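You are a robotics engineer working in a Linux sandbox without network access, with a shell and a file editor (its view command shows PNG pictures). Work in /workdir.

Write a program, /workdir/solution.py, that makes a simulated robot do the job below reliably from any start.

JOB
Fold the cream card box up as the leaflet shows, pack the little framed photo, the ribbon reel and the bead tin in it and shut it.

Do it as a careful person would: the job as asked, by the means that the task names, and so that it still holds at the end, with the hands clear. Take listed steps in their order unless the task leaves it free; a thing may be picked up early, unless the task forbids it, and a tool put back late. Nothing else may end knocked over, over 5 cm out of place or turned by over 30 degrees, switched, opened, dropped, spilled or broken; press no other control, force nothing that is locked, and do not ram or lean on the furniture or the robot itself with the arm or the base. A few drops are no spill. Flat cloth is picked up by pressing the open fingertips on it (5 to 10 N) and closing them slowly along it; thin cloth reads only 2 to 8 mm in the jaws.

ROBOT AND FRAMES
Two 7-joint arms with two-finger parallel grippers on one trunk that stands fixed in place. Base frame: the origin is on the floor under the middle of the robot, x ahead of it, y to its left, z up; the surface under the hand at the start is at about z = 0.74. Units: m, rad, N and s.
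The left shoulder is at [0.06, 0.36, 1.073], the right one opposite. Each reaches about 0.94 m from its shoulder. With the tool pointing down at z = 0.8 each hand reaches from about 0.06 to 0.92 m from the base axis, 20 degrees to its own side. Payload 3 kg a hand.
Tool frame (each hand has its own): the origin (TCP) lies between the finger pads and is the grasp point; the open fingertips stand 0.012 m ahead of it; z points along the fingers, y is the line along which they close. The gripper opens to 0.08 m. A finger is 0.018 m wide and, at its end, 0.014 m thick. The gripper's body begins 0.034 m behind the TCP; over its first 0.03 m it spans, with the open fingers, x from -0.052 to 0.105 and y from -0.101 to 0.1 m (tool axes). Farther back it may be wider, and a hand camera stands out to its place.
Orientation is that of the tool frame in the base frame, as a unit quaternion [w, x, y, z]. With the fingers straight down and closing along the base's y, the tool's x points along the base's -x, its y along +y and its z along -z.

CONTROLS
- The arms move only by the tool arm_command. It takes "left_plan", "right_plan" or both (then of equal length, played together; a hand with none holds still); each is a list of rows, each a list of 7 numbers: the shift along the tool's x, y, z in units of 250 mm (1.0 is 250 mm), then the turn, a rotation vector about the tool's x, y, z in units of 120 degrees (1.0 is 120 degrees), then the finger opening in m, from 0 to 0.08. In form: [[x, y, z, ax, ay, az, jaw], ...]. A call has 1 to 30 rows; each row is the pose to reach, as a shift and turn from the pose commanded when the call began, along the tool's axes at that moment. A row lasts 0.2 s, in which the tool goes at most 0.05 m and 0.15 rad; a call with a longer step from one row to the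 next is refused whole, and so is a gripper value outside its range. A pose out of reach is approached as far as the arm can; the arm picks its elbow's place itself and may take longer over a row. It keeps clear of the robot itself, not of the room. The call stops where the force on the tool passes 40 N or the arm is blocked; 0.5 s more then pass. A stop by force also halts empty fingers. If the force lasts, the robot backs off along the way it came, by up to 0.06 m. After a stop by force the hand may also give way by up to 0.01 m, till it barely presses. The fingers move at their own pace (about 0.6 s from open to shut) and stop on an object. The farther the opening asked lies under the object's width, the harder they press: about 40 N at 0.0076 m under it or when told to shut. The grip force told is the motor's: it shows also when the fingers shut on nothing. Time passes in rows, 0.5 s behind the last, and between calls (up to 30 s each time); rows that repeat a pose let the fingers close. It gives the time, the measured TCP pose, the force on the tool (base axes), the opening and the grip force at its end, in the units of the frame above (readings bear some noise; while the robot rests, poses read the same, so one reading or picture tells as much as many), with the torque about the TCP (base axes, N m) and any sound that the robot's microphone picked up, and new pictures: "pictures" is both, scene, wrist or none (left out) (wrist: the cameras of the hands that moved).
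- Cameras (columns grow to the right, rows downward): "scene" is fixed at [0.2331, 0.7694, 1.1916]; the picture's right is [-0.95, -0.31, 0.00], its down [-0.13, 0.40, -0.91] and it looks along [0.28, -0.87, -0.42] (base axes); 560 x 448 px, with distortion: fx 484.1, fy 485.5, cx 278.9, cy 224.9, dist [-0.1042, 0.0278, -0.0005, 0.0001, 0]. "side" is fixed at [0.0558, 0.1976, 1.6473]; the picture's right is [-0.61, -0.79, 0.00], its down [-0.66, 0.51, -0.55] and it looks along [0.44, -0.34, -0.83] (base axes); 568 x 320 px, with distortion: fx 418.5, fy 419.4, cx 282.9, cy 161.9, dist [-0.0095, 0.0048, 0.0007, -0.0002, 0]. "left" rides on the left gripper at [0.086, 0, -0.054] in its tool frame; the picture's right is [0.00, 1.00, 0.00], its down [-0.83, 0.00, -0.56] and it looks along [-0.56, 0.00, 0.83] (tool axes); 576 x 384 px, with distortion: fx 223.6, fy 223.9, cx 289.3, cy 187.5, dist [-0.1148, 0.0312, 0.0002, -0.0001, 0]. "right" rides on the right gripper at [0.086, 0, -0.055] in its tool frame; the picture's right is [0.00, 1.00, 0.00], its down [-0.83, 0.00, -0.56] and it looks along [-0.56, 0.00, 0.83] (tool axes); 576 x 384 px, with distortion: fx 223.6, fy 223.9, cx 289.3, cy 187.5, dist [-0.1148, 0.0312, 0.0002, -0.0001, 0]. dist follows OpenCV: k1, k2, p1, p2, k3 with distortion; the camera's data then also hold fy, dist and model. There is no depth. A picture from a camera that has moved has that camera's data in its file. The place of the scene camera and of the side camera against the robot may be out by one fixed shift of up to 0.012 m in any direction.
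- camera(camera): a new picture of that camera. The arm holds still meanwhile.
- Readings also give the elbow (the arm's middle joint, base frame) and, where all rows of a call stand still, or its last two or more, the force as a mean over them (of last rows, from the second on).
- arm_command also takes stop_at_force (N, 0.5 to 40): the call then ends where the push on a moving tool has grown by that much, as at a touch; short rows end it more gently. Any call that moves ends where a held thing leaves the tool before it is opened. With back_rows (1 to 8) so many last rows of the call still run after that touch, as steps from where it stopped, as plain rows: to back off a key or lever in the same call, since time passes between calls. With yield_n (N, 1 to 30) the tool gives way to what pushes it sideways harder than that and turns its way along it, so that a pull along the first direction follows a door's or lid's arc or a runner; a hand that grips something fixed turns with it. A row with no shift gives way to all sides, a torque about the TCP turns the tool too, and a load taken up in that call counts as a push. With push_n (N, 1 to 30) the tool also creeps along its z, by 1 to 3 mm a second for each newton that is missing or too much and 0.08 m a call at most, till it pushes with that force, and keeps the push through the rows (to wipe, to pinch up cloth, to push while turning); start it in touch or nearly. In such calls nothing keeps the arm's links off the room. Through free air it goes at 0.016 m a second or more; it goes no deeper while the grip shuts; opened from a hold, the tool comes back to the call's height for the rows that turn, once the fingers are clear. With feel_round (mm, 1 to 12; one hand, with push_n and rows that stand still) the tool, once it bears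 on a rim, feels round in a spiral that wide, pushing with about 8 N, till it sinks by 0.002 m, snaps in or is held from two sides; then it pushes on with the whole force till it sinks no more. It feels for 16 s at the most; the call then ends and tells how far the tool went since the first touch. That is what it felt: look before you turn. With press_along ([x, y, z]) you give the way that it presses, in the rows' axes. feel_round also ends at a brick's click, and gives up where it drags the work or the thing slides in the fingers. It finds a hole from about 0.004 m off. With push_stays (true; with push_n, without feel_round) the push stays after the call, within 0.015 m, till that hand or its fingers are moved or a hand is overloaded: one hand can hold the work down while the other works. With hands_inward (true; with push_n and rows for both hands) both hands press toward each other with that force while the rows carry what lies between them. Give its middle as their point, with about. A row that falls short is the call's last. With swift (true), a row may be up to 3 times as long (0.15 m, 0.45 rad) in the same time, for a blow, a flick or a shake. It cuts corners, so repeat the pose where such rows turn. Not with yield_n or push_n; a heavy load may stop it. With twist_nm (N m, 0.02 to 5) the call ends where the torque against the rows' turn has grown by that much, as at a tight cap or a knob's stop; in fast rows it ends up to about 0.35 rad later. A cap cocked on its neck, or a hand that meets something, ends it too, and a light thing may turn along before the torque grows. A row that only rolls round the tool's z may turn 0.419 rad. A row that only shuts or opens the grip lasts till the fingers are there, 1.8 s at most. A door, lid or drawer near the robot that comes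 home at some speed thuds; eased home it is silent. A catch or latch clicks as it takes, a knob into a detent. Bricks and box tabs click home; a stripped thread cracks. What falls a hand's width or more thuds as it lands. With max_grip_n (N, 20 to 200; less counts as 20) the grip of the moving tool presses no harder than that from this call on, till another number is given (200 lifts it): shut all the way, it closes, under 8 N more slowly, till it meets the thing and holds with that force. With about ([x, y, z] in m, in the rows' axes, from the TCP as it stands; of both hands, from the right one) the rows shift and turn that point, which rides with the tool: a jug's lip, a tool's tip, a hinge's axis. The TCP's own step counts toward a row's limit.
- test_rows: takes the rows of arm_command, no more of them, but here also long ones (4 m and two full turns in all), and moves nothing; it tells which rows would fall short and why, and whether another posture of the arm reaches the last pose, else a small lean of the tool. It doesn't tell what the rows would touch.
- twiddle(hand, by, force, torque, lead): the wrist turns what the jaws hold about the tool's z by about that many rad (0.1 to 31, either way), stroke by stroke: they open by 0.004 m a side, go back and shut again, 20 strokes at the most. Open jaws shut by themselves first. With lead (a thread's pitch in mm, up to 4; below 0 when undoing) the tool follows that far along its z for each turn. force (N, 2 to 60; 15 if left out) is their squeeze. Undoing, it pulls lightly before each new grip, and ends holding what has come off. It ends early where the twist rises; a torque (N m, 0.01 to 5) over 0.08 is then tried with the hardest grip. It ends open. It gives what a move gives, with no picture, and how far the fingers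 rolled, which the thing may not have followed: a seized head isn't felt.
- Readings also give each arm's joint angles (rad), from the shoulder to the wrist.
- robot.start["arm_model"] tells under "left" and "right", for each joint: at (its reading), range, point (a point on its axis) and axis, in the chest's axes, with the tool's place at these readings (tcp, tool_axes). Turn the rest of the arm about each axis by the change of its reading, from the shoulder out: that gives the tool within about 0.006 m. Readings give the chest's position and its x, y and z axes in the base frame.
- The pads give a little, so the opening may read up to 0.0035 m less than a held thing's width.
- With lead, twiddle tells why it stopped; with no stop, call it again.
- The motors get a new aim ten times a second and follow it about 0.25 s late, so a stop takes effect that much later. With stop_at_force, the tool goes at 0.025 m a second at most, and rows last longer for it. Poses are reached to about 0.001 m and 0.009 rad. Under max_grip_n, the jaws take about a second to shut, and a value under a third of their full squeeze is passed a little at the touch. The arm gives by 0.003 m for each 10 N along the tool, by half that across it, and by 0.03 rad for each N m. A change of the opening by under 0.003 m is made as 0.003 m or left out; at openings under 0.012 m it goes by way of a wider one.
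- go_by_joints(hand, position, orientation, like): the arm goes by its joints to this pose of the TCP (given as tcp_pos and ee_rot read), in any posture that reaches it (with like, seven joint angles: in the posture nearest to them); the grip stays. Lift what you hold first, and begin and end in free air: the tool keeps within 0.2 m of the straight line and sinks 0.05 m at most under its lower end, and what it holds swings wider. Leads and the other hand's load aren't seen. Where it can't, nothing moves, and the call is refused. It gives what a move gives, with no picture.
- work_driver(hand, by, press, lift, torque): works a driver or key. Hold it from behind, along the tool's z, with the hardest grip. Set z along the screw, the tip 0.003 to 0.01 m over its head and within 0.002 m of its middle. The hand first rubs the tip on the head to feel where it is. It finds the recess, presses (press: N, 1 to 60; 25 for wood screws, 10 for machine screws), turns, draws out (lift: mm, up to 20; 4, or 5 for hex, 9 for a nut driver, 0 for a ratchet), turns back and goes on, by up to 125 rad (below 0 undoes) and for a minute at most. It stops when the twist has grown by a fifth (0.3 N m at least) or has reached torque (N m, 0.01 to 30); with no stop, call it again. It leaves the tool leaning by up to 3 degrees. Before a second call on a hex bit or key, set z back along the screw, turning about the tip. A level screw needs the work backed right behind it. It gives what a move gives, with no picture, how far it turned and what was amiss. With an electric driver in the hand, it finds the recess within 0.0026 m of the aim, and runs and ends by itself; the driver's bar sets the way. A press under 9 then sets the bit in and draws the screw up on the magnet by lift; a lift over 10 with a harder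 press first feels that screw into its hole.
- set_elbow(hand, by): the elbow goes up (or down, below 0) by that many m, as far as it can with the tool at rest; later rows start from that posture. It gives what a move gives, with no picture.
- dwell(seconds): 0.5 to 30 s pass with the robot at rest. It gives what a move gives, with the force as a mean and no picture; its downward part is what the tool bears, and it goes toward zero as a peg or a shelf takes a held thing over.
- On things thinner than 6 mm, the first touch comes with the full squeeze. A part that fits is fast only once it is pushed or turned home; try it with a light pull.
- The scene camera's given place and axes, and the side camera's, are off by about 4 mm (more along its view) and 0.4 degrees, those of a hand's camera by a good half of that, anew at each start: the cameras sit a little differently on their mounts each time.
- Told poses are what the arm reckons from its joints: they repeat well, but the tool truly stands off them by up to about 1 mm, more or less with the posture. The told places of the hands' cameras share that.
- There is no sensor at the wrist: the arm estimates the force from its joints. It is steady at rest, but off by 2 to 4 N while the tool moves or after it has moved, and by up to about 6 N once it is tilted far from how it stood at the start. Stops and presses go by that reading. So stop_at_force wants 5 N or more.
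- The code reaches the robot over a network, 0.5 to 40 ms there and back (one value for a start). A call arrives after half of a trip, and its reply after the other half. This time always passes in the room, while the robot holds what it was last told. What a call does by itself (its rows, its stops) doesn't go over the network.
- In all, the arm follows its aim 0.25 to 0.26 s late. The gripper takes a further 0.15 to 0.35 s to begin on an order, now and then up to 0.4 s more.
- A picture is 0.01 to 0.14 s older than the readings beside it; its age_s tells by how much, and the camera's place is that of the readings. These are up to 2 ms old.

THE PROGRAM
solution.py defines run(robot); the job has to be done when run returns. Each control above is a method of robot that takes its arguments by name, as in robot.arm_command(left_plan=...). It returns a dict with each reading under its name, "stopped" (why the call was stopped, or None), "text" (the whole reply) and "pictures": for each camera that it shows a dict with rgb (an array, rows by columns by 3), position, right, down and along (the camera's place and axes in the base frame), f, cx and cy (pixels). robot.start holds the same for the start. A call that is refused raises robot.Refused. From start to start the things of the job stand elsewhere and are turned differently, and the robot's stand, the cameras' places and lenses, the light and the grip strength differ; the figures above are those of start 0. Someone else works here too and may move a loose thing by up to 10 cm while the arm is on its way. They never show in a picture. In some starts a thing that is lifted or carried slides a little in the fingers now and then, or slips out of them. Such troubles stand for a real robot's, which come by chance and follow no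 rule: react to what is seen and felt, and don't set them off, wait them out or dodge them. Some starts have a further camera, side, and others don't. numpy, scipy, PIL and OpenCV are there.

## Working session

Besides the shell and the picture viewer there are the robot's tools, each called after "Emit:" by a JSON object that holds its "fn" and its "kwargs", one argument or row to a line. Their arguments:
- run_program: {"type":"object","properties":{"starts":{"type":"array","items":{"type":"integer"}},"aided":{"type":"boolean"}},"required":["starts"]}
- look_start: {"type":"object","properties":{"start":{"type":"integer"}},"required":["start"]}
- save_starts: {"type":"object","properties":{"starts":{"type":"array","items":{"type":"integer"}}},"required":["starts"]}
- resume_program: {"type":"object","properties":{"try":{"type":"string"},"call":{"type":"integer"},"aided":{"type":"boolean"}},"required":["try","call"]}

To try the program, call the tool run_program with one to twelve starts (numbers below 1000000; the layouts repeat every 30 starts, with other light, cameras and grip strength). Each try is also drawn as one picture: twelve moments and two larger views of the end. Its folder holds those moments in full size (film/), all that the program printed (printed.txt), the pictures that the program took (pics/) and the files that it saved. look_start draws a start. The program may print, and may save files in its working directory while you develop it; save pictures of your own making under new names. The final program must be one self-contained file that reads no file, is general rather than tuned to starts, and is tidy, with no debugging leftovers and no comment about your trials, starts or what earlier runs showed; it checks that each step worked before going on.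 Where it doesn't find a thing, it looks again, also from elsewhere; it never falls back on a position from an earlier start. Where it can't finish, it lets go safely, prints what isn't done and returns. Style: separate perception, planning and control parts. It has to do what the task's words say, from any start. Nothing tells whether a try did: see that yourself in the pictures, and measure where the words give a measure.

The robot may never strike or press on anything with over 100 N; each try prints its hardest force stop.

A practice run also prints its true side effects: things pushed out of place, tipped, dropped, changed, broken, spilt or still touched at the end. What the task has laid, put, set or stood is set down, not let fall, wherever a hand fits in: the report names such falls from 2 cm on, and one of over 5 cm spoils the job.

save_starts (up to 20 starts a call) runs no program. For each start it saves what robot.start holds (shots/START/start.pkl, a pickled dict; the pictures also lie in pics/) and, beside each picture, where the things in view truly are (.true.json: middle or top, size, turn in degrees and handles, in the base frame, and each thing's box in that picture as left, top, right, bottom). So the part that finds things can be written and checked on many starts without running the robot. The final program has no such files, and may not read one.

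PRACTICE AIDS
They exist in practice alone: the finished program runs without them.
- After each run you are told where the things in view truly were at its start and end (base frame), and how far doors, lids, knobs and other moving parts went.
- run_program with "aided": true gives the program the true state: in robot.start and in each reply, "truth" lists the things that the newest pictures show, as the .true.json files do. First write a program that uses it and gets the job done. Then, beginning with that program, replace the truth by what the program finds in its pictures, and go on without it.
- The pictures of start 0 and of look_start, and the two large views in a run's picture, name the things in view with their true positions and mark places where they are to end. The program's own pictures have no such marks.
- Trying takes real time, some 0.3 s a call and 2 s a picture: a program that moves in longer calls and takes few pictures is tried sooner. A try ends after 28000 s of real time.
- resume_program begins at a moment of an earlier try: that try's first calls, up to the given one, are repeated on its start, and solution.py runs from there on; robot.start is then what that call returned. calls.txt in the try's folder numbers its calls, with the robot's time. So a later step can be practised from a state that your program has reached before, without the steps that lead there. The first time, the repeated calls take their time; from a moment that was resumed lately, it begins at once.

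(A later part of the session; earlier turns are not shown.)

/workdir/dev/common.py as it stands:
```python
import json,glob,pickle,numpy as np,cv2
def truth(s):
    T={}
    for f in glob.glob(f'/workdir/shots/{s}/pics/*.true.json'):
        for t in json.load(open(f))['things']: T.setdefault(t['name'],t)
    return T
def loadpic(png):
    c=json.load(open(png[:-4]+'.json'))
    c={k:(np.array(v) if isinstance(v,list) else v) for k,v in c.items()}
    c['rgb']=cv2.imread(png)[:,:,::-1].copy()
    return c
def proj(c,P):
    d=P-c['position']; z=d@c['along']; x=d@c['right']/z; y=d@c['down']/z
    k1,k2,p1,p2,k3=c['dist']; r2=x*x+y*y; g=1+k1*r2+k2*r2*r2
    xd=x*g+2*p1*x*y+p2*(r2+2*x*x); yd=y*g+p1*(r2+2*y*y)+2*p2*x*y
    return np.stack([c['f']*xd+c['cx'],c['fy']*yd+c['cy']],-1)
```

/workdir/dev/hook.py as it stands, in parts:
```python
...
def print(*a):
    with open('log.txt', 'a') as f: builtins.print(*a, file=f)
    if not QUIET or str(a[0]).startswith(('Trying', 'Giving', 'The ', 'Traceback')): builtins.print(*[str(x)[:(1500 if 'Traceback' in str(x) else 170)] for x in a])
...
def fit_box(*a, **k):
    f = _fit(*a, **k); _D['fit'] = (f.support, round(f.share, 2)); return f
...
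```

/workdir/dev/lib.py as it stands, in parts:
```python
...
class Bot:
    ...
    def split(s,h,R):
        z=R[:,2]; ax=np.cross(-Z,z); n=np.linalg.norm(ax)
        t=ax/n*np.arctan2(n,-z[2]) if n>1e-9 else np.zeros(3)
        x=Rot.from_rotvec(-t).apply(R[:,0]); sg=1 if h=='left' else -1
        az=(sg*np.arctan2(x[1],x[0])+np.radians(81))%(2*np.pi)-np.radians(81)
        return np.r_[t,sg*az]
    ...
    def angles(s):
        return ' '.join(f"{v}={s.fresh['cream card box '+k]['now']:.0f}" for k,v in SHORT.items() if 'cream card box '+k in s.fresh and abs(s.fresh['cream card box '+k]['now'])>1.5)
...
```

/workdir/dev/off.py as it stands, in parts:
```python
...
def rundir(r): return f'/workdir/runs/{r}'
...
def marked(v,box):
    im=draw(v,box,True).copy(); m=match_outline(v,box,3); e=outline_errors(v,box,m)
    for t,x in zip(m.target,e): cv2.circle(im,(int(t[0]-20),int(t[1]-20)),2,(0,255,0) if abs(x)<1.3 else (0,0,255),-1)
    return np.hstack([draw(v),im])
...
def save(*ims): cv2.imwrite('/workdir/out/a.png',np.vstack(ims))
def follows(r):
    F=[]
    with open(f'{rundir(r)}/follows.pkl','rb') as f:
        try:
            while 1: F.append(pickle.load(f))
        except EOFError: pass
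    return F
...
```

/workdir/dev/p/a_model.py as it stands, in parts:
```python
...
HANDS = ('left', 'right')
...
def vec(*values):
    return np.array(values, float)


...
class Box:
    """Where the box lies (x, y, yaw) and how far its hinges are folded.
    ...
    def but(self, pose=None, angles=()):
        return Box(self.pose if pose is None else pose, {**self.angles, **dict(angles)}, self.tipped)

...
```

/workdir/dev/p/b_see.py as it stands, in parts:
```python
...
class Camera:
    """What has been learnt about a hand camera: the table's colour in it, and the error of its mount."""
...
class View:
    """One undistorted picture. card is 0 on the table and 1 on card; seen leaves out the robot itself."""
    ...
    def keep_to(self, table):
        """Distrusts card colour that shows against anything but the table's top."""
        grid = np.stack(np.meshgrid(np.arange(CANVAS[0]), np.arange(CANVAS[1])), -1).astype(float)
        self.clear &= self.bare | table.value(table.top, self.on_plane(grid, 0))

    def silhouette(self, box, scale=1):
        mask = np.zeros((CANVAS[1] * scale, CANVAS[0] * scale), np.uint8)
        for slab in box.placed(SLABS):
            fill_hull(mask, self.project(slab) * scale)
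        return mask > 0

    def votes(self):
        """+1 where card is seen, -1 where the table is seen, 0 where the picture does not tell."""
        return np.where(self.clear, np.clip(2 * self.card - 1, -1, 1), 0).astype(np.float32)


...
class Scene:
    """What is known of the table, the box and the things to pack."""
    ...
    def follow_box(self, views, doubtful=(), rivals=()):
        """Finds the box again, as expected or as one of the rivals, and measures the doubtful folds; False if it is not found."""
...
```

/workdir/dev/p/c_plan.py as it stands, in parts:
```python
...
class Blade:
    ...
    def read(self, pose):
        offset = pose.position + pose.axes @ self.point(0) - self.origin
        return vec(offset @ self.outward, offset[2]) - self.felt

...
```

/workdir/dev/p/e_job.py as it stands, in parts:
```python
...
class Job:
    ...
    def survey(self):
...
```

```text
truly, at the end (base frame, m): cream card box middle [0.572, 0.042, 0.741], turned 180.0 degrees; little framed photo middle [0.603, 0.059, 0.751], turned 179.0 degrees; cream card box inside top [0.572, 0.04, 0.743], turned 180.0 degrees; ribbon reel middle [0.548, 0.007, 0.752], turned -94.0 degrees; cream card box wall top middle [0.572, 0.115, 0.787], turned to 88.9 degrees (shut 90.0, open 0.0); cream card box front wall middle [0.572, 0.118, 0.764], turned to 89.3 degrees (shut 90.0, open 0.0); cream card box inner wall middle [0.572, 0.111, 0.764], turned to 90.2 degrees (shut 90.0, open 0.0); cream card box lid flap middle [0.572, 0.107, 0.765], turned to 85.4 degrees (shut 90.0, open 0.0); cream card box right front ear middle [0.514, 0.115, 0.764], turned to 89.6 degrees (shut 90.0, open 0.0); cream card box left front ear middle [0.63, 0.115, 0.764], turned to 89.6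 degrees (shut 90.0, open 0.0); cream card box back wall middle [0.571, -0.036, 0.764], turned to 87.3 degrees (shut 90.0, open 0.0); cream card box left back ear middle [0.633, -0.032, 0.764], turned to 89.4 degrees (shut 90.0, open 0.0); cream card box lid middle [0.572, 0.035, 0.785], turned to 94.2 degrees (shut 90.0, open 0.0); cream card box right lid wing middle [0.491, 0.037, 0.767], turned to 93.3 degrees (shut 90.0, open 0.0); cream card box left lid wing middle [0.653, 0.037, 0.767], turned to 93.1 degrees (shut 90.0, open 0.0); cream card box right side middle [0.485, 0.042, 0.764], turned to 89.4 degrees (shut 90.0, open 0.0)
truly, parts that move: cream card box right front ear turns from 90 (shut) to 0 (open) degrees: -0 at the start, -24.3 to 153.5 on the way, 89.6 at the end; cream card box right lid wing turns from 90 (shut) to 0 (open) degrees: 0 at the start, 0 to 158 on the way, 93.3 at the end; cream card box inner wall turns from 90 (shut) to 0 (open) degrees: 0 at the start, 0 to 101.9 on the way, 90.2 at the end; cream card box right back ear turns from 90 (shut) to 0 (open) degrees: 0 at the start, -24.2 to 158.8 on the way, 89.4 at the end; cream card box wall top turns from 90 (shut) to 0 (open) degrees: -0 at the start, -0.3 to 98.1 on the way, 88.9 at the end; cream card box front wall turns from 90 (shut) to 0 (open) degrees: -0 at the start, -0.1 to 90.8 on the way, 89.3 at the end; cream card box lid turns from 90 (shut) to 0 (open) degrees: 0 at the start, -0.7 to 94.2 on the way, 94.2 at the end; cream card box right side turns from 90 (shut) to 0 (open) degrees: 0 at the start, 0 to 144.7 on the way, 89.4 at the end
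Looking for the box: the arms would touch each other or the wall.
The box is folded, packed and shut.

start 1020: the program ran to its end; ended at 1042 s after 530 calls; force stops 0; side effects: none; picture: runs/101_start1020/film.png
truly, at the start (base frame, m): cream card box middle [0.522, -0.085, 0.741], turned 4.0 degrees; little framed photo middle [0.601, 0.257, 0.748], turned -106.0 degrees; cream card box inside top [0.522, -0.084, 0.743], turned 4.0 degrees; ribbon reel middle [0.454, 0.31, 0.749], turned -71.0 degrees; bead tin middle [0.514, -0.339, 0.749], turned -103.0 degrees; cream card box lid flap middle [0.503, 0.197, 0.741], turned to 0.0 degrees (shut 90.0, open 0.0); cream card box lid middle [0.509, 0.107, 0.741], turned to 0.0 degrees (shut 90.0, open 0.0); cream card box inner wall middle [0.532, -0.236, 0.741], turned to 0.0 degrees (shut 90.0, open 0.0); cream card box wall top middle [0.531, -0.21, 0.741], turned to -0.0 degrees (shut 90.0, open 0.0); cream card box right lid wing middle [0.608, 0.117, 0.741], turned to 0.0 degrees (shut 90.0, open 0.0); cream card box front wall middle [0.529, -0.184, 0.741], turned to -0.0 degrees (shut 90.0, open 0.0); cream card box right front ear middle [0.638, -0.18, 0.741], turned to -0.0 degrees (shut 90.0, open 0.0); cream card box left lid wing middle [0.41, 0.104, 0.741], turned to 0.0 degrees (shut 90.0, open 0.0); cream card box left front ear middle [0.42, -0.194, 0.741], turned to -0.0 degrees (shut 90.0, open 0.0); cream card box back wall middle [0.516, 0.014, 0.741], turned to -0.0 degrees (shut 90.0, open 0.0); cream card box right side middle [0.631, -0.078, 0.741], turned to 0.0 degrees (shut 90.0, open 0.0)
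truly, at the end (base frame, m): cream card box middle [0.448, -0.122, 0.741], turned 1.0 degrees; little framed photo middle [0.419, -0.139, 0.751], turned -178.0 degrees; cream card box inside top [0.448, -0.12, 0.743], turned 1.0 degrees; ribbon reel middle [0.472, -0.084, 0.752], turned -100.0 degrees; cream card box wall top middle [0.45, -0.195, 0.787], turned to 81.5 degrees (shut 90.0, open 0.0); cream card box front wall middle [0.45, -0.199, 0.764], turned to 89.4 degrees (shut 90.0, open 0.0); cream card box inner wall middle [0.45, -0.192, 0.765], turned to 97.5 degrees (shut 90.0, open 0.0); cream card box lid flap middle [0.45, -0.187, 0.764], turned to 85.4 degrees (shut 90.0, open 0.0); cream card box left front ear middle [0.392, -0.196, 0.764], turned to 89.6 degrees (shut 90.0, open 0.0); cream card box right front ear middle [0.508, -0.194, 0.764], turned to 89.6 degrees (shut 90.0, open 0.0); cream card box back wall middle [0.447, -0.044, 0.764], turned to 87.3 degrees (shut 90.0, open 0.0); cream card box left back ear middle [0.385, -0.05, 0.764], turned to 89.6 degrees (shut 90.0, open 0.0); cream card box right back ear middle [0.508, -0.047, 0.764], turned to 89.6 degrees (shut 90.0, open 0.0); cream card box lid middle [0.448, -0.115, 0.784], turned to 94.2 degrees (shut 90.0, open 0.0); cream card box left lid wing middle [0.367, -0.119, 0.767], turned to 92.8 degrees (shut 90.0, open 0.0); cream card box right lid wing middle [0.529, -0.116, 0.767], turned to 93.4 degrees (shut 90.0, open 0.0)
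truly, parts that move: cream card box lid flap turns from 90 (shut) to 0 (open) degrees: 0 at the start, 0 to 100.9 on the way, 85.4 at the end; cream card box lid turns from 90 (shut) to 0 (open) degrees: 0 at the start, -0.7 to 94.2 on the way, 94.2 at the end; cream card box inner wall turns from 90 (shut) to 0 (open) degrees: 0 at the start, 0 to 130.4 on the way, 97.5 at the end; cream card box wall top turns from 90 (shut) to 0 (open) degrees: -0 at the start, -0.2 to 89.6 on the way, 81.5 at the end; cream card box right lid wing turns from 90 (shut) to 0 (open) degrees: 0 at the start, 0 to 158.2 on the way, 93.4 at the end; cream card box front wall turns from 90 (shut) to 0 (open) degrees: -0 at the start, -0.1 to 90.9 on the way, 89.4 at the end; cream card box right front ear turns from 90 (shut) to 0 (open) degrees: -0 at the start, -27.9 to 157.6 on the way, 89.6 at the end; cream card box left lid wing turns from 90 (shut) to 0 (open) degrees: 0 at the start, 0 to 157.1 on the way, 92.8 at the end
Trying to fold the near wing: the fingers do not get down beside the bead tin.
The box is folded, packed and shut.

start 1023: the program ran to its end; ended at 908 s after 456 calls; force stops 0; side effects: none; picture: runs/101_start1023/film.png
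truly, at the start (base frame, m): cream card box middle [0.627, 0.125, 0.741], turned 175.0 degrees; little framed photo middle [0.738, 0.387, 0.748], turned -107.0 degrees; cream card box inside top [0.627, 0.124, 0.743], turned 175.0 degrees; ribbon reel middle [0.592, 0.349, 0.749], turned -89.0 degrees; bead tin middle [0.646, -0.232, 0.749], turned -72.0 degrees; cream card box right front ear middle [0.526, 0.236, 0.741], turned to -0.0 degrees (shut 90.0, open 0.0); cream card box right lid wing middle [0.512, -0.062, 0.741], turned to 0.0 degrees (shut 90.0, open 0.0); cream card box inner wall middle [0.639, 0.276, 0.741], turned to 0.0 degrees (shut 90.0, open 0.0); cream card box wall top middle [0.637, 0.25, 0.741], turned to -0.0 degrees (shut 90.0, open 0.0); cream card box front wall middle [0.635, 0.224, 0.741], turned to -0.0 degrees (shut 90.0, open 0.0); cream card box right side middle [0.518, 0.134, 0.741], turned to 0.0 degrees (shut 90.0, open 0.0); cream card box right back ear middle [0.51, 0.036, 0.741], turned to 0.0 degrees (shut 90.0, open 0.0); cream card box lid middle [0.611, -0.067, 0.741], turned to 0.0 degrees (shut 90.0, open 0.0); cream card box lid flap middle [0.604, -0.156, 0.741], turned to 0.0 degrees (shut 90.0, open 0.0); cream card box back wall middle [0.619, 0.026, 0.741], turned to -0.0 degrees (shut 90.0, open 0.0); cream card box left lid wing middle [0.71, -0.078, 0.741], turned to 0.0 degrees (shut 90.0, open 0.0)
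truly, at the end (base frame, m): cream card box middle [0.547, 0.062, 0.741], turned -179.0 degrees; little framed photo middle [0.58, 0.08, 0.751], turned 179.0 degrees; cream card box inside top [0.547, 0.061, 0.743], turned -179.0 degrees; ribbon reel middle [0.523, 0.028, 0.752], turned -118.0 degrees; bead tin middle [0.511, 0.089, 0.752], turned -90.0 degrees; cream card box wall top middle [0.547, 0.136, 0.787], turned to 88.6 degrees (shut 90.0, open 0.0); cream card box front wall middle [0.547, 0.139, 0.764], turned to 89.3 degrees (shut 90.0, open 0.0); cream card box inner wall middle [0.547, 0.132, 0.765], turned to 90.5 degrees (shut 90.0, open 0.0); cream card box lid flap middle [0.547, 0.128, 0.765], turned to 85.5 degrees (shut 90.0, open 0.0); cream card box left front ear middle [0.605, 0.136, 0.764], turned to 89.6 degrees (shut 90.0, open 0.0); cream card box right front ear middle [0.488, 0.135, 0.764], turned to 89.6 degrees (shut 90.0, open 0.0); cream card box back wall middle [0.548, -0.015, 0.764], turned to 87.3 degrees (shut 90.0, open 0.0); cream card box left back ear middle [0.609, -0.01, 0.764], turned to 89.4 degrees (shut 90.0, open 0.0); cream card box right back ear middle [0.487, -0.012, 0.764], turned to 89.5 degrees (shut 90.0, open 0.0); cream card box lid middle [0.547, 0.055, 0.785], turned to 94.1 degrees (shut 90.0, open 0.0); cream card box left lid wing middle [0.629, 0.059, 0.767], turned to 92.3 degrees (shut 90.0, open 0.0)
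truly, parts that move: cream card box right front ear turns from 90 (shut) to 0 (open) degrees: -0 at the start, -27.9 to 155.2 on the way, 89.6 at the end; cream card box right lid wing turns from 90 (shut) to 0 (open) degrees: 0 at the start, 0 to 158.3 on the way, 93.6 at the end; cream card box inner wall turns from 90 (shut) to 0 (open) degrees: 0 at the start, 0 to 108.8 on the way, 90.5 at the end; cream card box wall top turns from 90 (shut) to 0 (open) degrees: -0 at the start, -0.2 to 97.5 on the way, 88.6 at the end; cream card box front wall turns from 90 (shut) to 0 (open) degrees: -0 at the start, -0.1 to 90.7 on the way, 89.3 at the end; cream card box right side turns from 90 (shut) to 0 (open) degrees: 0 at the start, 0 to 146.4 on the way, 89.4 at the end; cream card box right back ear turns from 90 (shut) to 0 (open) degrees: 0 at the start, -27.9 to 155.8 on the way, 89.5 at the end; cream card box lid turns from 90 (shut) to 0 (open) degrees: 0 at the start, -0.7 to 94.1 on the way, 94.1 at the end
The box is folded, packed and shut.

start 1024: the program ran to its end; ended at 998 s after 492 calls; force stops 1, the hardest at 40 N; side effects: none; picture: runs/101_start1024/film.png
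truly, at the start (base frame, m): cream card box middle [0.609, 0.097, 0.741], turned 167.0 degrees; little framed photo middle [0.737, 0.325, 0.748], turned -92.0 degrees; cream card box inside top [0.608, 0.095, 0.743], turned 167.0 degrees; ribbon reel middle [0.577, 0.332, 0.749], turned -89.0 degrees; bead tin middle [0.612, -0.283, 0.749], turned -105.0 degrees; cream card box left lid wing middle [0.661, -0.116, 0.741], turned to 0.0 degrees (shut 90.0, open 0.0); cream card box lid middle [0.565, -0.091, 0.741], turned to 0.0 degrees (shut 90.0, open 0.0); cream card box left back ear middle [0.692, -0.024, 0.741], turned to 0.0 degrees (shut 90.0, open 0.0); cream card box lid flap middle [0.544, -0.178, 0.741], turned to 0.0 degrees (shut 90.0, open 0.0); cream card box back wall middle [0.586, 0.0, 0.741], turned to -0.0 degrees (shut 90.0, open 0.0); cream card box right front ear middle [0.526, 0.221, 0.741], turned to -0.0 degrees (shut 90.0, open 0.0); cream card box right side middle [0.503, 0.122, 0.741], turned to 0.0 degrees (shut 90.0, open 0.0); cream card box right lid wing middle [0.468, -0.071, 0.741], turned to 0.0 degrees (shut 90.0, open 0.0); cream card box left side middle [0.715, 0.072, 0.741], turned to 0.0 degrees (shut 90.0, open 0.0); cream card box wall top middle [0.637, 0.219, 0.741], turned to -0.0 degrees (shut 90.0, open 0.0); cream card box front wall middle [0.632, 0.194, 0.741], turned to -0.0 degrees (shut 90.0, open 0.0)
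truly, at the end (base frame, m): cream card box middle [0.547, 0.072, 0.741], turned -179.0 degrees; little framed photo middle [0.58, 0.091, 0.751], turned -179.0 degrees; cream card box inside top [0.547, 0.07, 0.743], turned -179.0 degrees; ribbon reel middle [0.523, 0.036, 0.752], turned -117.0 degrees; bead tin middle [0.51, 0.099, 0.752], turned -89.0 degrees; cream card box wall top middle [0.545, 0.145, 0.787], turned to 88.8 degrees (shut 90.0, open 0.0); cream card box front wall middle [0.545, 0.149, 0.764], turned to 89.3 degrees (shut 90.0, open 0.0); cream card box inner wall middle [0.545, 0.142, 0.765], turned to 90.3 degrees (shut 90.0, open 0.0); cream card box lid flap middle [0.545, 0.137, 0.763], turned to 85.0 degrees (shut 90.0, open 0.0); cream card box right front ear middle [0.487, 0.144, 0.764], turned to 89.6 degrees (shut 90.0, open 0.0); cream card box left front ear middle [0.603, 0.147, 0.764], turned to 89.6 degrees (shut 90.0, open 0.0); cream card box back wall middle [0.548, -0.006, 0.764], turned to 87.3 degrees (shut 90.0, open 0.0); cream card box right back ear middle [0.487, -0.003, 0.764], turned to 89.4 degrees (shut 90.0, open 0.0); cream card box left back ear middle [0.609, 0.0, 0.764], turned to 89.4 degrees (shut 90.0, open 0.0); cream card box lid middle [0.547, 0.065, 0.784], turned to 94.6 degrees (shut 90.0, open 0.0); cream card box right lid wing middle [0.466, 0.065, 0.767], turned to 93.6 degrees (shut 90.0, open 0.0)
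truly, parts that move: cream card box left lid wing turns from 90 (shut) to 0 (open) degrees: 0 at the start, 0 to 157.1 on the way, 92.7 at the end; cream card box lid turns from 90 (shut) to 0 (open) degrees: 0 at the start, -0.8 to 94.6 on the way, 94.6 at the end; cream card box left back ear turns from 90 (shut) to 0 (open) degrees: 0 at the start, -26.4 to 152.1 on the way, 89.4 at the end; cream card box lid flap turns from 90 (shut) to 0 (open) degrees: 0 at the start, 0 to 100.7 on the way, 85 at the end; cream card box back wall turns from 90 (shut) to 0 (open) degrees: -0 at the start, -0.1 to 90.6 on the way, 87.3 at the end; cream card box right front ear turns from 90 (shut) to 0 (open) degrees: -0 at the start, -27 to 154.6 on the way, 89.6 at the end; cream card box right side turns from 90 (shut) to 0 (open) degrees: 0 at the start, 0 to 145.7 on the way, 89.5 at the end; cream card box right lid wing turns from 90 (shut) to 0 (open) degrees: 0 at the start, 0 to 158.7 on the way, 93.6 at the end
Trying to fold the flap: stopped in row 4 (right hand): the force on the tool passed its limit at 40 N (the readings are from after the stop); the commanded pose is now the measured one.
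The box is folded, packed and shut.

start 1027: the program ran to its end; ended at 1024 s after 518 calls; force stops 0; side effects: none; picture: runs/101_start1027/film.png
truly, at the start (base frame, m): cream card box middle [0.496, 0.051, 0.741], turned -169.0 degrees; little framed photo middle [0.596, 0.273, 0.748], turned -109.0 degrees; cream card box inside top [0.497, 0.05, 0.743], turned -169.0 degrees; ribbon reel middle [0.396, 0.273, 0.749], turned -64.0 degrees; bead tin middle [0.478, -0.349, 0.749], turned -82.0 degrees; gift box leaflet middle [0.748, -0.114, 0.873], turned -84.0 degrees; cream card box left lid wing middle [0.63, -0.123, 0.741], turned to 0.0 degrees (shut 90.0, open 0.0); cream card box inner wall middle [0.469, 0.199, 0.741], turned to 0.0 degrees (shut 90.0, open 0.0); cream card box lid middle [0.532, -0.139, 0.741], turned to 0.0 degrees (shut 90.0, open 0.0); cream card box lid flap middle [0.548, -0.227, 0.741], turned to 0.0 degrees (shut 90.0, open 0.0); cream card box left back ear middle [0.622, -0.026, 0.741], turned to 0.0 degrees (shut 90.0, open 0.0); cream card box left front ear middle [0.585, 0.171, 0.741], turned to -0.0 degrees (shut 90.0, open 0.0); cream card box wall top middle [0.473, 0.174, 0.741], turned to -0.0 degrees (shut 90.0, open 0.0); cream card box front wall middle [0.478, 0.149, 0.741], turned to -0.0 degrees (shut 90.0, open 0.0); cream card box back wall middle [0.515, -0.046, 0.741], turned to -0.0 degrees (shut 90.0, open 0.0); cream card box right lid wing middle [0.435, -0.16, 0.741], turned to 0.0 degrees (shut 90.0, open 0.0)
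truly, at the end (base frame, m): cream card box middle [0.412, 0.065, 0.741], turned 180.0 degrees; little framed photo middle [0.442, 0.082, 0.751], turned 180.0 degrees; cream card box inside top [0.412, 0.063, 0.743], turned 180.0 degrees; ribbon reel middle [0.388, 0.029, 0.752], turned -93.0 degrees; bead tin middle [0.375, 0.092, 0.752], turned -90.0 degrees; cream card box wall top middle [0.413, 0.139, 0.787], turned to 88.3 degrees (shut 90.0, open 0.0); cream card box front wall middle [0.413, 0.142, 0.764], turned to 89.3 degrees (shut 90.0, open 0.0); cream card box inner wall middle [0.413, 0.135, 0.765], turned to 90.8 degrees (shut 90.0, open 0.0); cream card box lid flap middle [0.413, 0.13, 0.765], turned to 85.4 degrees (shut 90.0, open 0.0); cream card box left front ear middle [0.471, 0.138, 0.764], turned to 89.6 degrees (shut 90.0, open 0.0); cream card box right front ear middle [0.355, 0.139, 0.764], turned to 89.6 degrees (shut 90.0, open 0.0); cream card box back wall middle [0.412, -0.013, 0.764], turned to 87.3 degrees (shut 90.0, open 0.0); cream card box left back ear middle [0.473, -0.009, 0.764], turned to 89.4 degrees (shut 90.0, open 0.0); cream card box right back ear middle [0.351, -0.008, 0.764], turned to 89.4 degrees (shut 90.0, open 0.0); cream card box lid middle [0.412, 0.058, 0.785], turned to 94.1 degrees (shut 90.0, open 0.0); cream card box left lid wing middle [0.494, 0.06, 0.767], turned to 93.0 degrees (shut 90.0, open 0.0)
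truly, parts that move: cream card box left lid wing turns from 90 (shut) to 0 (open) degrees: 0 at the start, 0 to 157.5 on the way, 93 at the end; cream card box inner wall turns from 90 (shut) to 0 (open) degrees: 0 at the start, 0 to 102.2 on the way, 90.8 at the end; cream card box lid turns from 90 (shut) to 0 (open) degrees: 0 at the start, -0.6 to 94.1 on the way, 94.1 at the end; cream card box lid flap turns from 90 (shut) to 0 (open) degrees: 0 at the start, 0 to 101.6 on the way, 85.4 at the end; cream card box left back ear turns from 90 (shut) to 0 (open) degrees: 0 at the start, -27.9 to 156.6 on the way, 89.4 at the end; cream card box left front ear turns from 90 (shut) to 0 (open) degrees: -0 at the start, -27.9 to 153.5 on the way, 89.6 at the end; cream card box wall top turns from 90 (shut) to 0 (open) degrees: -0 at the start, -0.3 to 97.5 on the way, 88.3 at the end; cream card box front wall turns from 90 (shut) to 0 (open) degrees: -0 at the start, -0.1 to 90.7 on the way, 89.3 at the end
The box is folded, packed and shut.

start 1033: the program ran to its end; ended at 943 s after 452 calls; force stops 0; side effects: none; picture: runs/101_start1033/film.png
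truly, at the start (base frame, m): cream card box middle [0.673, 0.027, 0.741], turned 8.0 degrees; little framed photo middle [0.779, 0.359, 0.748], turned -108.0 degrees; cream card box inside top [0.673, 0.028, 0.743], turned 8.0 degrees; ribbon reel middle [0.6, 0.403, 0.749], turned -95.0 degrees; bead tin middle [0.669, -0.225, 0.749], turned -77.0 degrees; cream card box left lid wing middle [0.548, 0.208, 0.741], turned to 0.0 degrees (shut 90.0, open 0.0); cream card box inner wall middle [0.693, -0.123, 0.741], turned to 0.0 degrees (shut 90.0, open 0.0); cream card box lid flap middle [0.635, 0.307, 0.741], turned to 0.0 degrees (shut 90.0, open 0.0); cream card box wall top middle [0.689, -0.097, 0.741], turned to -0.0 degrees (shut 90.0, open 0.0); cream card box front wall middle [0.686, -0.072, 0.741], turned to -0.0 degrees (shut 90.0, open 0.0); cream card box left front ear middle [0.578, -0.089, 0.741], turned to -0.0 degrees (shut 90.0, open 0.0); cream card box lid middle [0.647, 0.218, 0.741], turned to 0.0 degrees (shut 90.0, open 0.0); cream card box right front ear middle [0.794, -0.06, 0.741], turned to -0.0 degrees (shut 90.0, open 0.0); cream card box left back ear middle [0.552, 0.11, 0.741], turned to 0.0 degrees (shut 90.0, open 0.0); cream card box left side middle [0.565, 0.012, 0.741], turned to 0.0 degrees (shut 90.0, open 0.0); cardboard base middle [0.641, -0.364, 0.745], turned 75.0 degrees
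truly, at the end (base frame, m): cream card box middle [0.582, -0.041, 0.741], turned 1.0 degrees; little framed photo middle [0.549, -0.057, 0.751], turned 179.0 degrees; cream card box inside top [0.582, -0.039, 0.743], turned 1.0 degrees; ribbon reel middle [0.606, -0.006, 0.752], turned -126.0 degrees; bead tin middle [0.619, -0.065, 0.752], turned -90.0 degrees; cream card box wall top middle [0.583, -0.115, 0.787], turned to 89.2 degrees (shut 90.0, open 0.0); cream card box front wall middle [0.583, -0.118, 0.764], turned to 89.3 degrees (shut 90.0, open 0.0); cream card box inner wall middle [0.583, -0.111, 0.764], turned to 89.9 degrees (shut 90.0, open 0.0); cream card box lid flap middle [0.583, -0.106, 0.765], turned to 85.5 degrees (shut 90.0, open 0.0); cream card box left front ear middle [0.525, -0.115, 0.764], turned to 89.6 degrees (shut 90.0, open 0.0); cream card box right front ear middle [0.642, -0.114, 0.764], turned to 89.6 degrees (shut 90.0, open 0.0); cream card box back wall middle [0.581, 0.037, 0.764], turned to 87.3 degrees (shut 90.0, open 0.0); cream card box left back ear middle [0.52, 0.032, 0.764], turned to 89.4 degrees (shut 90.0, open 0.0); cream card box right back ear middle [0.643, 0.033, 0.764], turned to 89.4 degrees (shut 90.0, open 0.0); cream card box lid middle [0.582, -0.034, 0.785], turned to 94.1 degrees (shut 90.0, open 0.0); cardboard base middle [0.641, -0.364, 0.745], turned 75.0 degrees
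truly, parts that move: cream card box left lid wing turns from 90 (shut) to 0 (open) degrees: 0 at the start, 0 to 156.5 on the way, 92.5 at the end; cream card box inner wall turns from 90 (shut) to 0 (open) degrees: 0 at the start, 0 to 102.1 on the way, 89.9 at the end; cream card box lid flap turns from 90 (shut) to 0 (open) degrees: 0 at the start, 0 to 99.9 on the way, 85.5 at the end; cream card box wall top turns from 90 (shut) to 0 (open) degrees: -0 at the start, -0.2 to 98.1 on the way, 89.2 at the end; cream card box front wall turns from 90 (shut) to 0 (open) degrees: -0 at the start, -0.1 to 90.7 on the way, 89.3 at the end; cream card box left front ear turns from 90 (shut) to 0 (open) degrees: -0 at the start, -25.8 to 154 on the way, 89.6 at the end; cream card box lid turns from 90 (shut) to 0 (open) degrees: 0 at the start, -0.8 to 94.1 on the way, 94.1 at the end; cream card box right front ear turns from 90 (shut) to 0 (open) degrees: -0 at the start, -26.2 to 155.9 on the way, 89.6 at the end
Looking for the box: the arms would touch each other or the wall.
The box is folded, packed and shut.

start 1034: the program ran to its end; ended at 1026 s after 514 calls; force stops 1, the hardest at 40 N; side effects: none; picture: runs/101_start1034/film.png
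truly, at the start (base frame, m): cream card box middle [0.722, 0.093, 0.741], turned 143.0 degrees; little framed photo middle [0.769, 0.367, 0.748], turned -88.0 degrees; cream card box inside top [0.721, 0.091, 0.743], turned 143.0 degrees; ribbon reel middle [0.64, 0.305, 0.749], turned -92.0 degrees; bead tin middle [0.665, -0.295, 0.749], turned -57.0 degrees; cream card box lid flap middle [0.554, -0.135, 0.741], turned to 0.0 degrees (shut 90.0, open 0.0); cream card box left lid wing middle [0.685, -0.124, 0.741], turned to 0.0 degrees (shut 90.0, open 0.0); cream card box lid middle [0.607, -0.063, 0.741], turned to 0.0 degrees (shut 90.0, open 0.0); cream card box right lid wing middle [0.526, -0.006, 0.741], turned to 0.0 degrees (shut 90.0, open 0.0); cream card box back wall middle [0.663, 0.013, 0.741], turned to -0.0 degrees (shut 90.0, open 0.0); cream card box left back ear middle [0.751, -0.051, 0.741], turned to 0.0 degrees (shut 90.0, open 0.0); cream card box right side middle [0.634, 0.158, 0.741], turned to 0.0 degrees (shut 90.0, open 0.0); cream card box right back ear middle [0.576, 0.078, 0.741], turned to 0.0 degrees (shut 90.0, open 0.0); cream card box right front ear middle [0.695, 0.239, 0.741], turned to -0.0 degrees (shut 90.0, open 0.0); cream card box left side middle [0.81, 0.028, 0.741], turned to 0.0 degrees (shut 90.0, open 0.0); cardboard base middle [0.75, -0.442, 0.745], turned 77.0 degrees
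truly, at the end (base frame, m): cream card box middle [0.613, 0.066, 0.741], turned 178.0 degrees; little framed photo middle [0.642, 0.084, 0.751], turned 178.0 degrees; cream card box inside top [0.613, 0.065, 0.743], turned 178.0 degrees; ribbon reel middle [0.588, 0.031, 0.752], turned -123.0 degrees; bead tin middle [0.577, 0.093, 0.752], turned -92.0 degrees; cream card box wall top middle [0.615, 0.14, 0.787], turned to 87.9 degrees (shut 90.0, open 0.0); cream card box front wall middle [0.615, 0.143, 0.764], turned to 89.3 degrees (shut 90.0, open 0.0); cream card box inner wall middle [0.614, 0.136, 0.765], turned to 91.2 degrees (shut 90.0, open 0.0); cream card box lid flap middle [0.614, 0.132, 0.763], turned to 84.9 degrees (shut 90.0, open 0.0); cream card box left front ear middle [0.673, 0.138, 0.764], turned to 89.6 degrees (shut 90.0, open 0.0); cream card box right front ear middle [0.556, 0.141, 0.764], turned to 89.6 degrees (shut 90.0, open 0.0); cream card box back wall middle [0.611, -0.011, 0.764], turned to 87.4 degrees (shut 90.0, open 0.0); cream card box right back ear middle [0.549, -0.005, 0.764], turned to 89.4 degrees (shut 90.0, open 0.0); cream card box left back ear middle [0.672, -0.009, 0.764], turned to 89.4 degrees (shut 90.0, open 0.0); cream card box lid middle [0.612, 0.059, 0.784], turned to 94.7 degrees (shut 90.0, open 0.0); cream card box left lid wing middle [0.693, 0.059, 0.767], turned to 93.6 degrees (shut 90.0, open 0.0)
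truly, parts that move: cream card box lid flap turns from 90 (shut) to 0 (open) degrees: 0 at the start, -0.1 to 101.9 on the way, 84.9 at the end; cream card box left lid wing turns from 90 (shut) to 0 (open) degrees: 0 at the start, 0 to 158.4 on the way, 93.6 at the end; cream card box lid turns from 90 (shut) to 0 (open) degrees: 0 at the start, -0.7 to 94.7 on the way, 94.7 at the end; cream card box right lid wing turns from 90 (shut) to 0 (open) degrees: 0 at the start, 0 to 157.1 on the way, 92.9 at the end; cream card box back wall turns from 90 (shut) to 0 (open) degrees: -0 at the start, -0.1 to 90.6 on the way, 87.4 at the end; cream card box left back ear turns from 90 (shut) to 0 (open) degrees: 0 at the start, -25.2 to 157 on the way, 89.4 at the end; cream card box right side turns from 90 (shut) to 0 (open) degrees: 0 at the start, 0 to 145.1 on the way, 89.5 at the end; cream card box right back ear turns from 90 (shut) to 0 (open) degrees: 0 at the start, -25.3 to 156.4 on the way, 89.4 at the end
Looking for the box: the arms would touch each other or the wall.
The box is folded, packed and shut.
```

```bash
cd /workdir; ls runs/101_start1000/pics | grep png | tail -24 | tr '\n' ' '; echo; for r in 1012 1015 1020; do ls runs/101_start$r/pics | grep png | sort -n | tail -6 | tr '\n' ' '; echo; done; python3 - <<'E'
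import cv2,glob,numpy as np
def fs(r): return sorted(glob.glob(f'runs/101_start{r}/pics/*.png'),key=lambda f:int(f.split('/')[-1].split('_')[0]))
rows=[]
for r in (1012,1015,1020):
    f=fs(r); rows.append(np.hstack([cv2.resize(cv2.imread(x),None,fx=.6,fy=.6,interpolation=cv2.INTER_AREA) for x in f[-4:]]))
cv2.imwrite('out/b.png',np.vstack(rows))
f=fs(1000); cv2.imwrite('out/a.png',np.hstack([cv2.imread(x) for x in f[-2:]]))
E
```

```text
112_right.png 127_left.png 128_right.png 134_right.png 149_left.png 150_right.png 156_left.png 170_left.png 171_right.png 177_left.png 192_left.png 193_right.png 198_left.png 213_left.png 214_right.png 219_left.png 233_left.png 234_right.png 240_left.png 254_left.png 255_right.png 260_left.png 275_left.png 276_right.png 
449_right.png 456_right.png 470_left.png 471_right.png 499_left.png 500_right.png 
451_right.png 458_right.png 471_left.png 472_right.png 501_left.png 502_right.png 
532_right.png 539_right.png 553_left.png 554_right.png 582_left.png 583_right.png 
```

View /workdir/out/b.png

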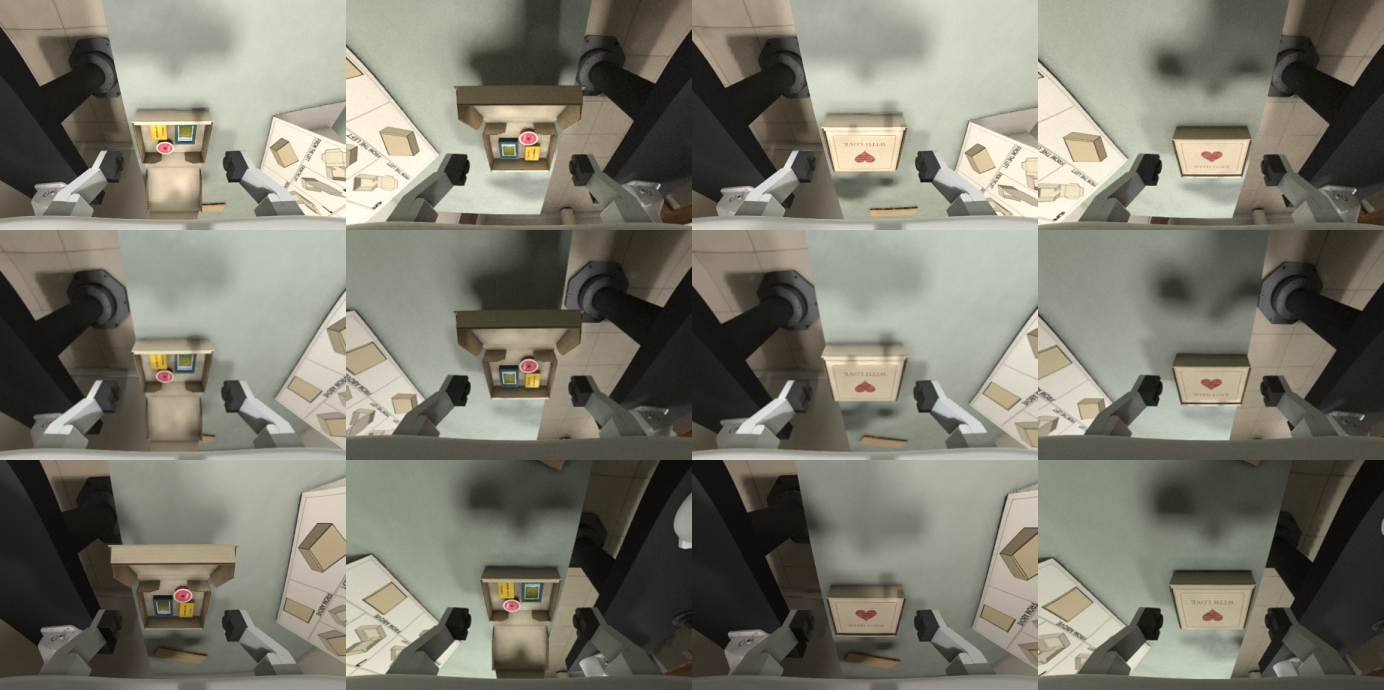

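View /workdir/out/a.png

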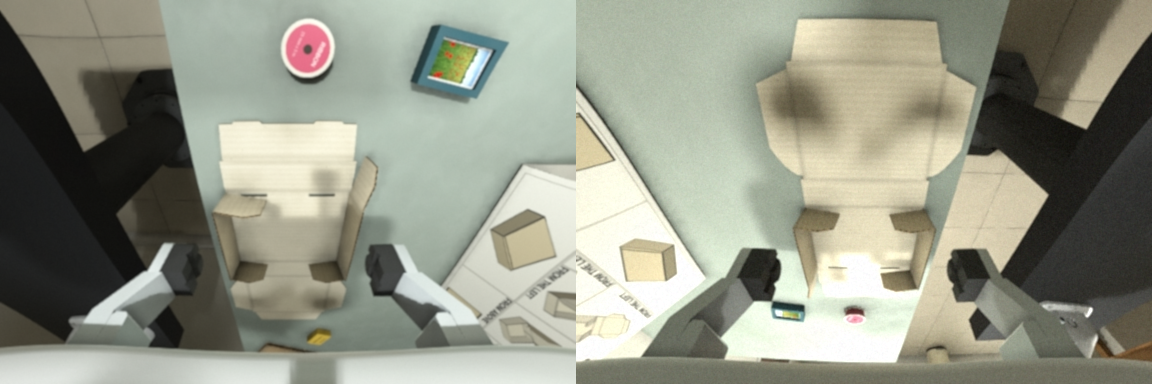

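```bash
cd /workdir && cat runs/101_start1000/pics/276_right.json | head -c 900; echo; ls runs/101_start1000/pics | grep png | sort -n | tr '\n' ' '; sed -n 50,80p dev/off.py; grep -n "def loadpic" -A8 dev/common.py
```

```text
{"position": [0.5153, -0.2275, 0.995], "right": [-0.9997, -0.026, -0.0014], "down": [-0.0223, 0.827, 0.5617], "along": [-0.0135, 0.5616, -0.8273], "f": 223.6, "cx": 289.3, "cy": 187.5, "fy": 223.9, "dist": [-0.1148, 0.0312, 0.0002, -0.0001, 0], "model": "radial", "age_s": 0.113}
000_left.png 000_right.png 000_scene.png 000_side.png 006_left.png 007_right.png 012_left.png 013_right.png 019_left.png 020_right.png 028_right.png 053_left.png 054_right.png 074_left.png 075_right.png 081_left.png 105_left.png 106_right.png 112_right.png 127_left.png 128_right.png 134_right.png 149_left.png 150_right.png 156_left.png 170_left.png 171_right.png 177_left.png 192_left.png 193_right.png 198_left.png 213_left.png 214_right.png 219_left.png 233_left.png 234_right.png 240_left.png 254_left.png 255_right.png 260_left.png 275_left.png 276_right.png     M=[]
    with open(f'{rundir(r)}/masks.pkl','rb') as f:
        try:
            while 1: M.append(pickle.load(f)[0])
        except EOFError: pass
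    return M
def resurvey(r):
    sc,cams,st=load(r,1); ns=[n for n in shots(r) if n<=st['call']+2][-6:]
    for c in cams.values(): c.error[:]=0
    vs=[view(r,n,cams) for n in ns]; f=fit_box(vs,sc.box,cameras=list(cams.values()),reaches=(10,6,4,3))
    return f,cams,[round(fit_box([v],f.box,reaches=()).share,2) for v in vs]
7:def loadpic(png):
8-    c=json.load(open(png[:-4]+'.json'))
9-    c={k:(np.array(v) if isinstance(v,list) else v) for k,v in c.items()}
10-    c['rgb']=cv2.imread(png)[:,:,::-1].copy()
11-    return c
12-def proj(c,P):
13-    d=P-c['position']; z=d@c['along']; x=d@c['right']/z; y=d@c['down']/z
14-    k1,k2,p1,p2,k3=c['dist']; r2=x*x+y*y; g=1+k1*r2+k2*r2*r2
15-    xd=x*g+2*p1*x*y+p2*(r2+2*x*x); yd=y*g+p1*(r2+2*y*y)+2*p2*x*y
```

```bash
cd /workdir && cat > dev/bare.py <<'E'
# offline views for runs without the hook: own fingers are masked from the camera's pose
exec(open('/workdir/dev/off.py').read())
def files(r): return {int(f.split('/')[-1].split('_')[0]):f for f in glob.glob(f'{rundir(r)}/pics/*.png') if not f.split('/')[-1].startswith('000')}
def solids_of(p):
    ax=np.array([p['right'],p['down'],p['along']]).T; T=ax@np.array([[0,1,0],[-.83,0,-.56],[-.56,0,.83]]); pos=p['position']*1000-T@vec(86,0,-54.5)
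    finger=[(40+y,z) for y,z in ((-2,14),(15,14),(-2,-14),(6,-40),(34,-34))]
    S=[[(x,s*y,z) for x in (-12,12) for y,z in finger] for s in (1,-1)]+[list(itertools.product((-33,33),(-110,110),(-33,-60)))]
    return [np.array(s)@T.T+pos for s in S]
def bview(r,n,cams):
    f=files(r)[n]; p=loadpic(f); return View(p,cams[f.split('_')[-1][:-4]],solids_of(p))
def bsurvey(r,pose):
    cams={h:Camera() for h in HANDS}; ns=sorted(files(r))[:6]; vs=[bview(r,n,cams) for n in ns]; sc=Scene(); ok=sc.survey(vs,Box(pose)); print(ok,sc.box.pose,sc.table.edge); return sc,cams
E
python3 - <<'E'
exec(open('/workdir/dev/bare.py').read())
r='101_start1000'; sc,cams=bsurvey(r,(600,47,194))
ang={('side',1):84,('side',-1):84,('back ear',1):92,('back ear',-1):92,('front ear',1):-12,('front ear',-1):-12}
for ns in ((170,171),(275,276)):
    before=Box((508,58,181)).but(angles=ang); sc.box=before.but(angles={('front ear',1):92})
    vs=[bview(r,n,cams) for n in ns]
    for v in vs: v.keep_to(sc.table)
    for b in (sc.box,before): f=fit_box(vs,b); print(f.support,round(f.share,2),f.box.pose)
    b=fit_box(vs,sc.box).box
    A=np.arange(0,131,10)
    for v in vs:
        s=np.array([v.votes()[v.silhouette(b.but(angles={('front ear',1):a}))].sum() for a in A]); print((s-s.max()).round())
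    print(sc.follow_box(vs,[('front ear',1),('side',1)],[before]),{k:round(a) for k,a in sc.box.angles.items() if a})
save(*[marked(v,sc.box) for v in vs])
E
```

```text
True [599.3  47.9 193.8] 384.0
268 0.8 [509.   58.5 181.3]
261 0.75 [509.1  58.5 181.3]
[-447. -191.  -50.    0.   -2.   -2.   -2.   -2.   -2.   -2.   -2.   -2.   -2.   -2.]
[ -43.   -3.    0.   -8.  -29.  -54.  -88. -105. -114. -123. -134. -141. -152. -165.]
True {('side', 1): 83, ('front ear', 1): 34, ('back ear', 1): 92, ('side', -1): 84, ('front ear', -1): -12, ('back ear', -1): 92}
267 0.82 [507.7  58.1 181.2]
254 0.75 [507.7  58.1 181.2]
[-482. -219.  -60.    0.   -2.   -2.   -2.   -2.   -2.   -2.   -2.   -2.   -2.   -2.]
[ -51.   -5.    0.   -5.  -19.  -45.  -66.  -83.  -95. -103. -111. -120. -130. -140.]
True {('side', 1): 81, ('front ear', 1): 36, ('back ear', 1): 92, ('side', -1): 84, ('front ear', -1): -12, ('back ear', -1): 92}
```

View /workdir/out/a.png

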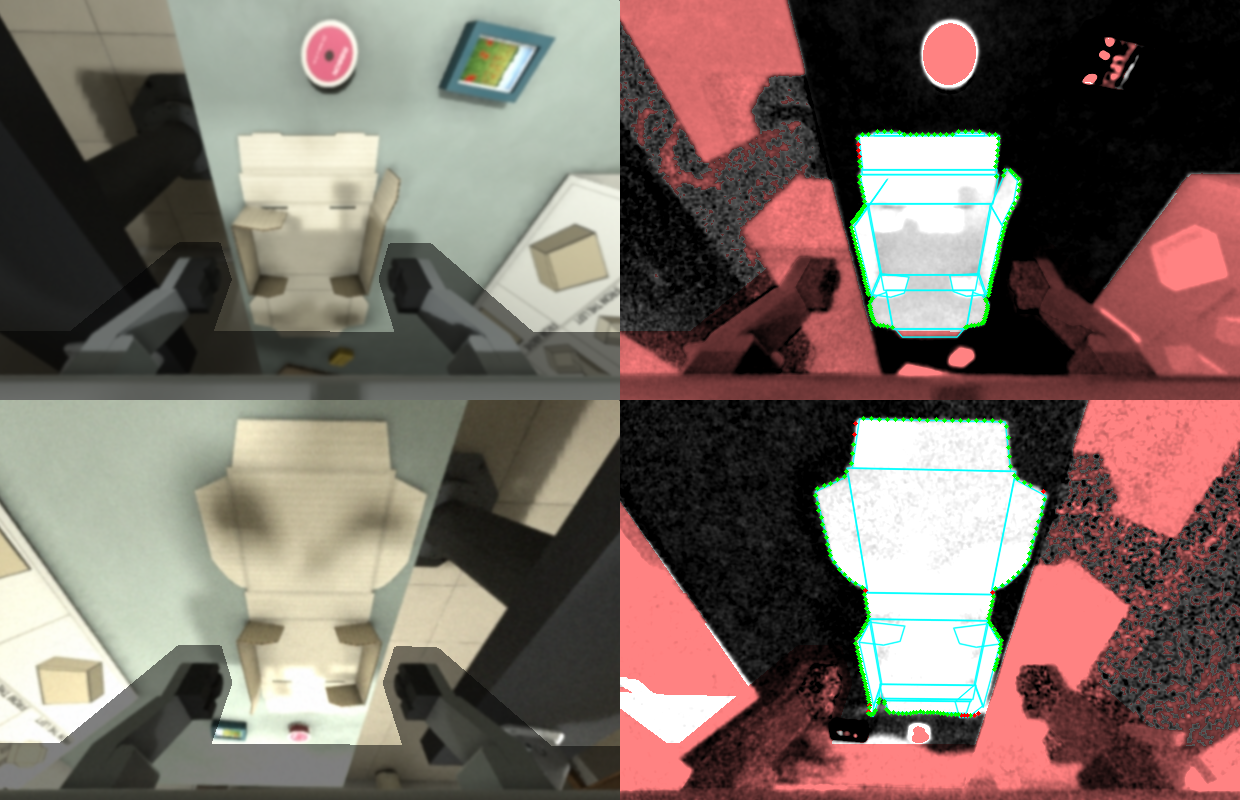

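```bash
cd /workdir && python3 - <<'E'
exec(open('/workdir/dev/off.py').read())
import collections
S={'right side': ('side', 1), 'left side': ('side', -1), 'right front ear': ('front ear', 1), 'left front ear': ('front ear', -1),
          'right back ear': ('back ear', 1), 'left back ear': ('back ear', -1), 'front wall': 'front wall', 'wall top': 'wall top',
          'inner wall': 'inner wall', 'back wall': 'back wall', 'lid': 'lid', 'lid flap': 'flap', 'right lid wing': ('wing', 1), 'left lid wing': ('wing', -1)}
N={v:k for k,v in S.items()}
D=collections.defaultdict(list)
for r in sorted(glob.glob('runs/08[29]_*')+glob.glob('runs/09[59]_*')):
    for f in follows(r[5:]):
        if not f['ok']: continue
        for h in f['doubtful']:
            t=f['truth'].get('cream card box '+N[h]); a=f['after'][1][h]
            D[f['k'],h if isinstance(h,str) else h[0]].append((round(a),t and round(t['now'])))
for k in sorted(D):
    v=D[k]; a=np.array([x[0] for x in v]); e=[x[0]-x[1] for x in v if x[1] is not None]
    print(k,len(v),'read',np.sort(a)[:5],np.sort(a)[-2:],'err',np.sort(e)[:4],np.sort(e)[-3:],len(e))
E
```

```text
(1, 'side') 52 read [4 7 7 7 8] [87 88] err [0] [0] 1
(2, 'side') 46 read [ 0  1 84 85 85] [87 87] err [] [] 0
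(3, 'back ear') 44 read [92 92 92 92 92] [92 92] err [-2 -2 -2 -1] [0 1 2] 12
(3, 'side') 44 read [80 80 81 81 81] [86 95] err [] [] 0
(4, 'back ear') 44 read [91 92 92 92 92] [92 92] err [-2 -2 -2 -1] [2 2 3] 32
(4, 'side') 44 read [78 78 80 81 81] [84 84] err [] [] 0
(5, 'front ear') 45 read [ 0  0 88 88 89] [93 93] err [-5 -5 -5 -5] [1 1 1] 43
(5, 'side') 45 read [76 78 80 81 82] [86 86] err [] [] 0
(6, 'front ear') 44 read [59 66 67 68 71] [93 93] err [-35 -28 -27 -25] [2 2 2] 44
(6, 'side') 44 read [79 79 80 80 80] [83 83] err [] [] 0
(7, 'side') 43 read [85 85 85 86 86] [87 87] err [] [] 0
(8, 'front wall') 48 read [ 1 51 52 53 53] [92 92] err [-6 -2 -2 -1] [2 3 3] 48
(9, 'back wall') 42 read [39 40 40 40 41] [43 45] err [0] [0] 1
(10, 'wing') 45 read [ 0  0  0  0 13] [ 96 100] err [-7 -7 -2 -2] [1 1 7] 41
(11, 'wing') 38 read [92 92 93 93 93] [95 95] err [-1 -1 -1 -1] [1 1 1] 38
(12, 'flap') 38 read [59 61 61 61 61] [72 90] err [2 2 2 2] [11 13 33] 38
(13, 'back wall') 37 read [36 37 37 38 38] [40 40] err [-1 -1 -1 -1] [0 0 0] 37
(17, 'back wall') 40 read [85 85 85 85 86] [90 91] err [-1 -1 -1 -1] [3 3 4] 40
(17, 'lid') 40 read [81 81 81 82 93] [93 93] err [-2 -2 -2 -2] [1 1 2] 40
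```

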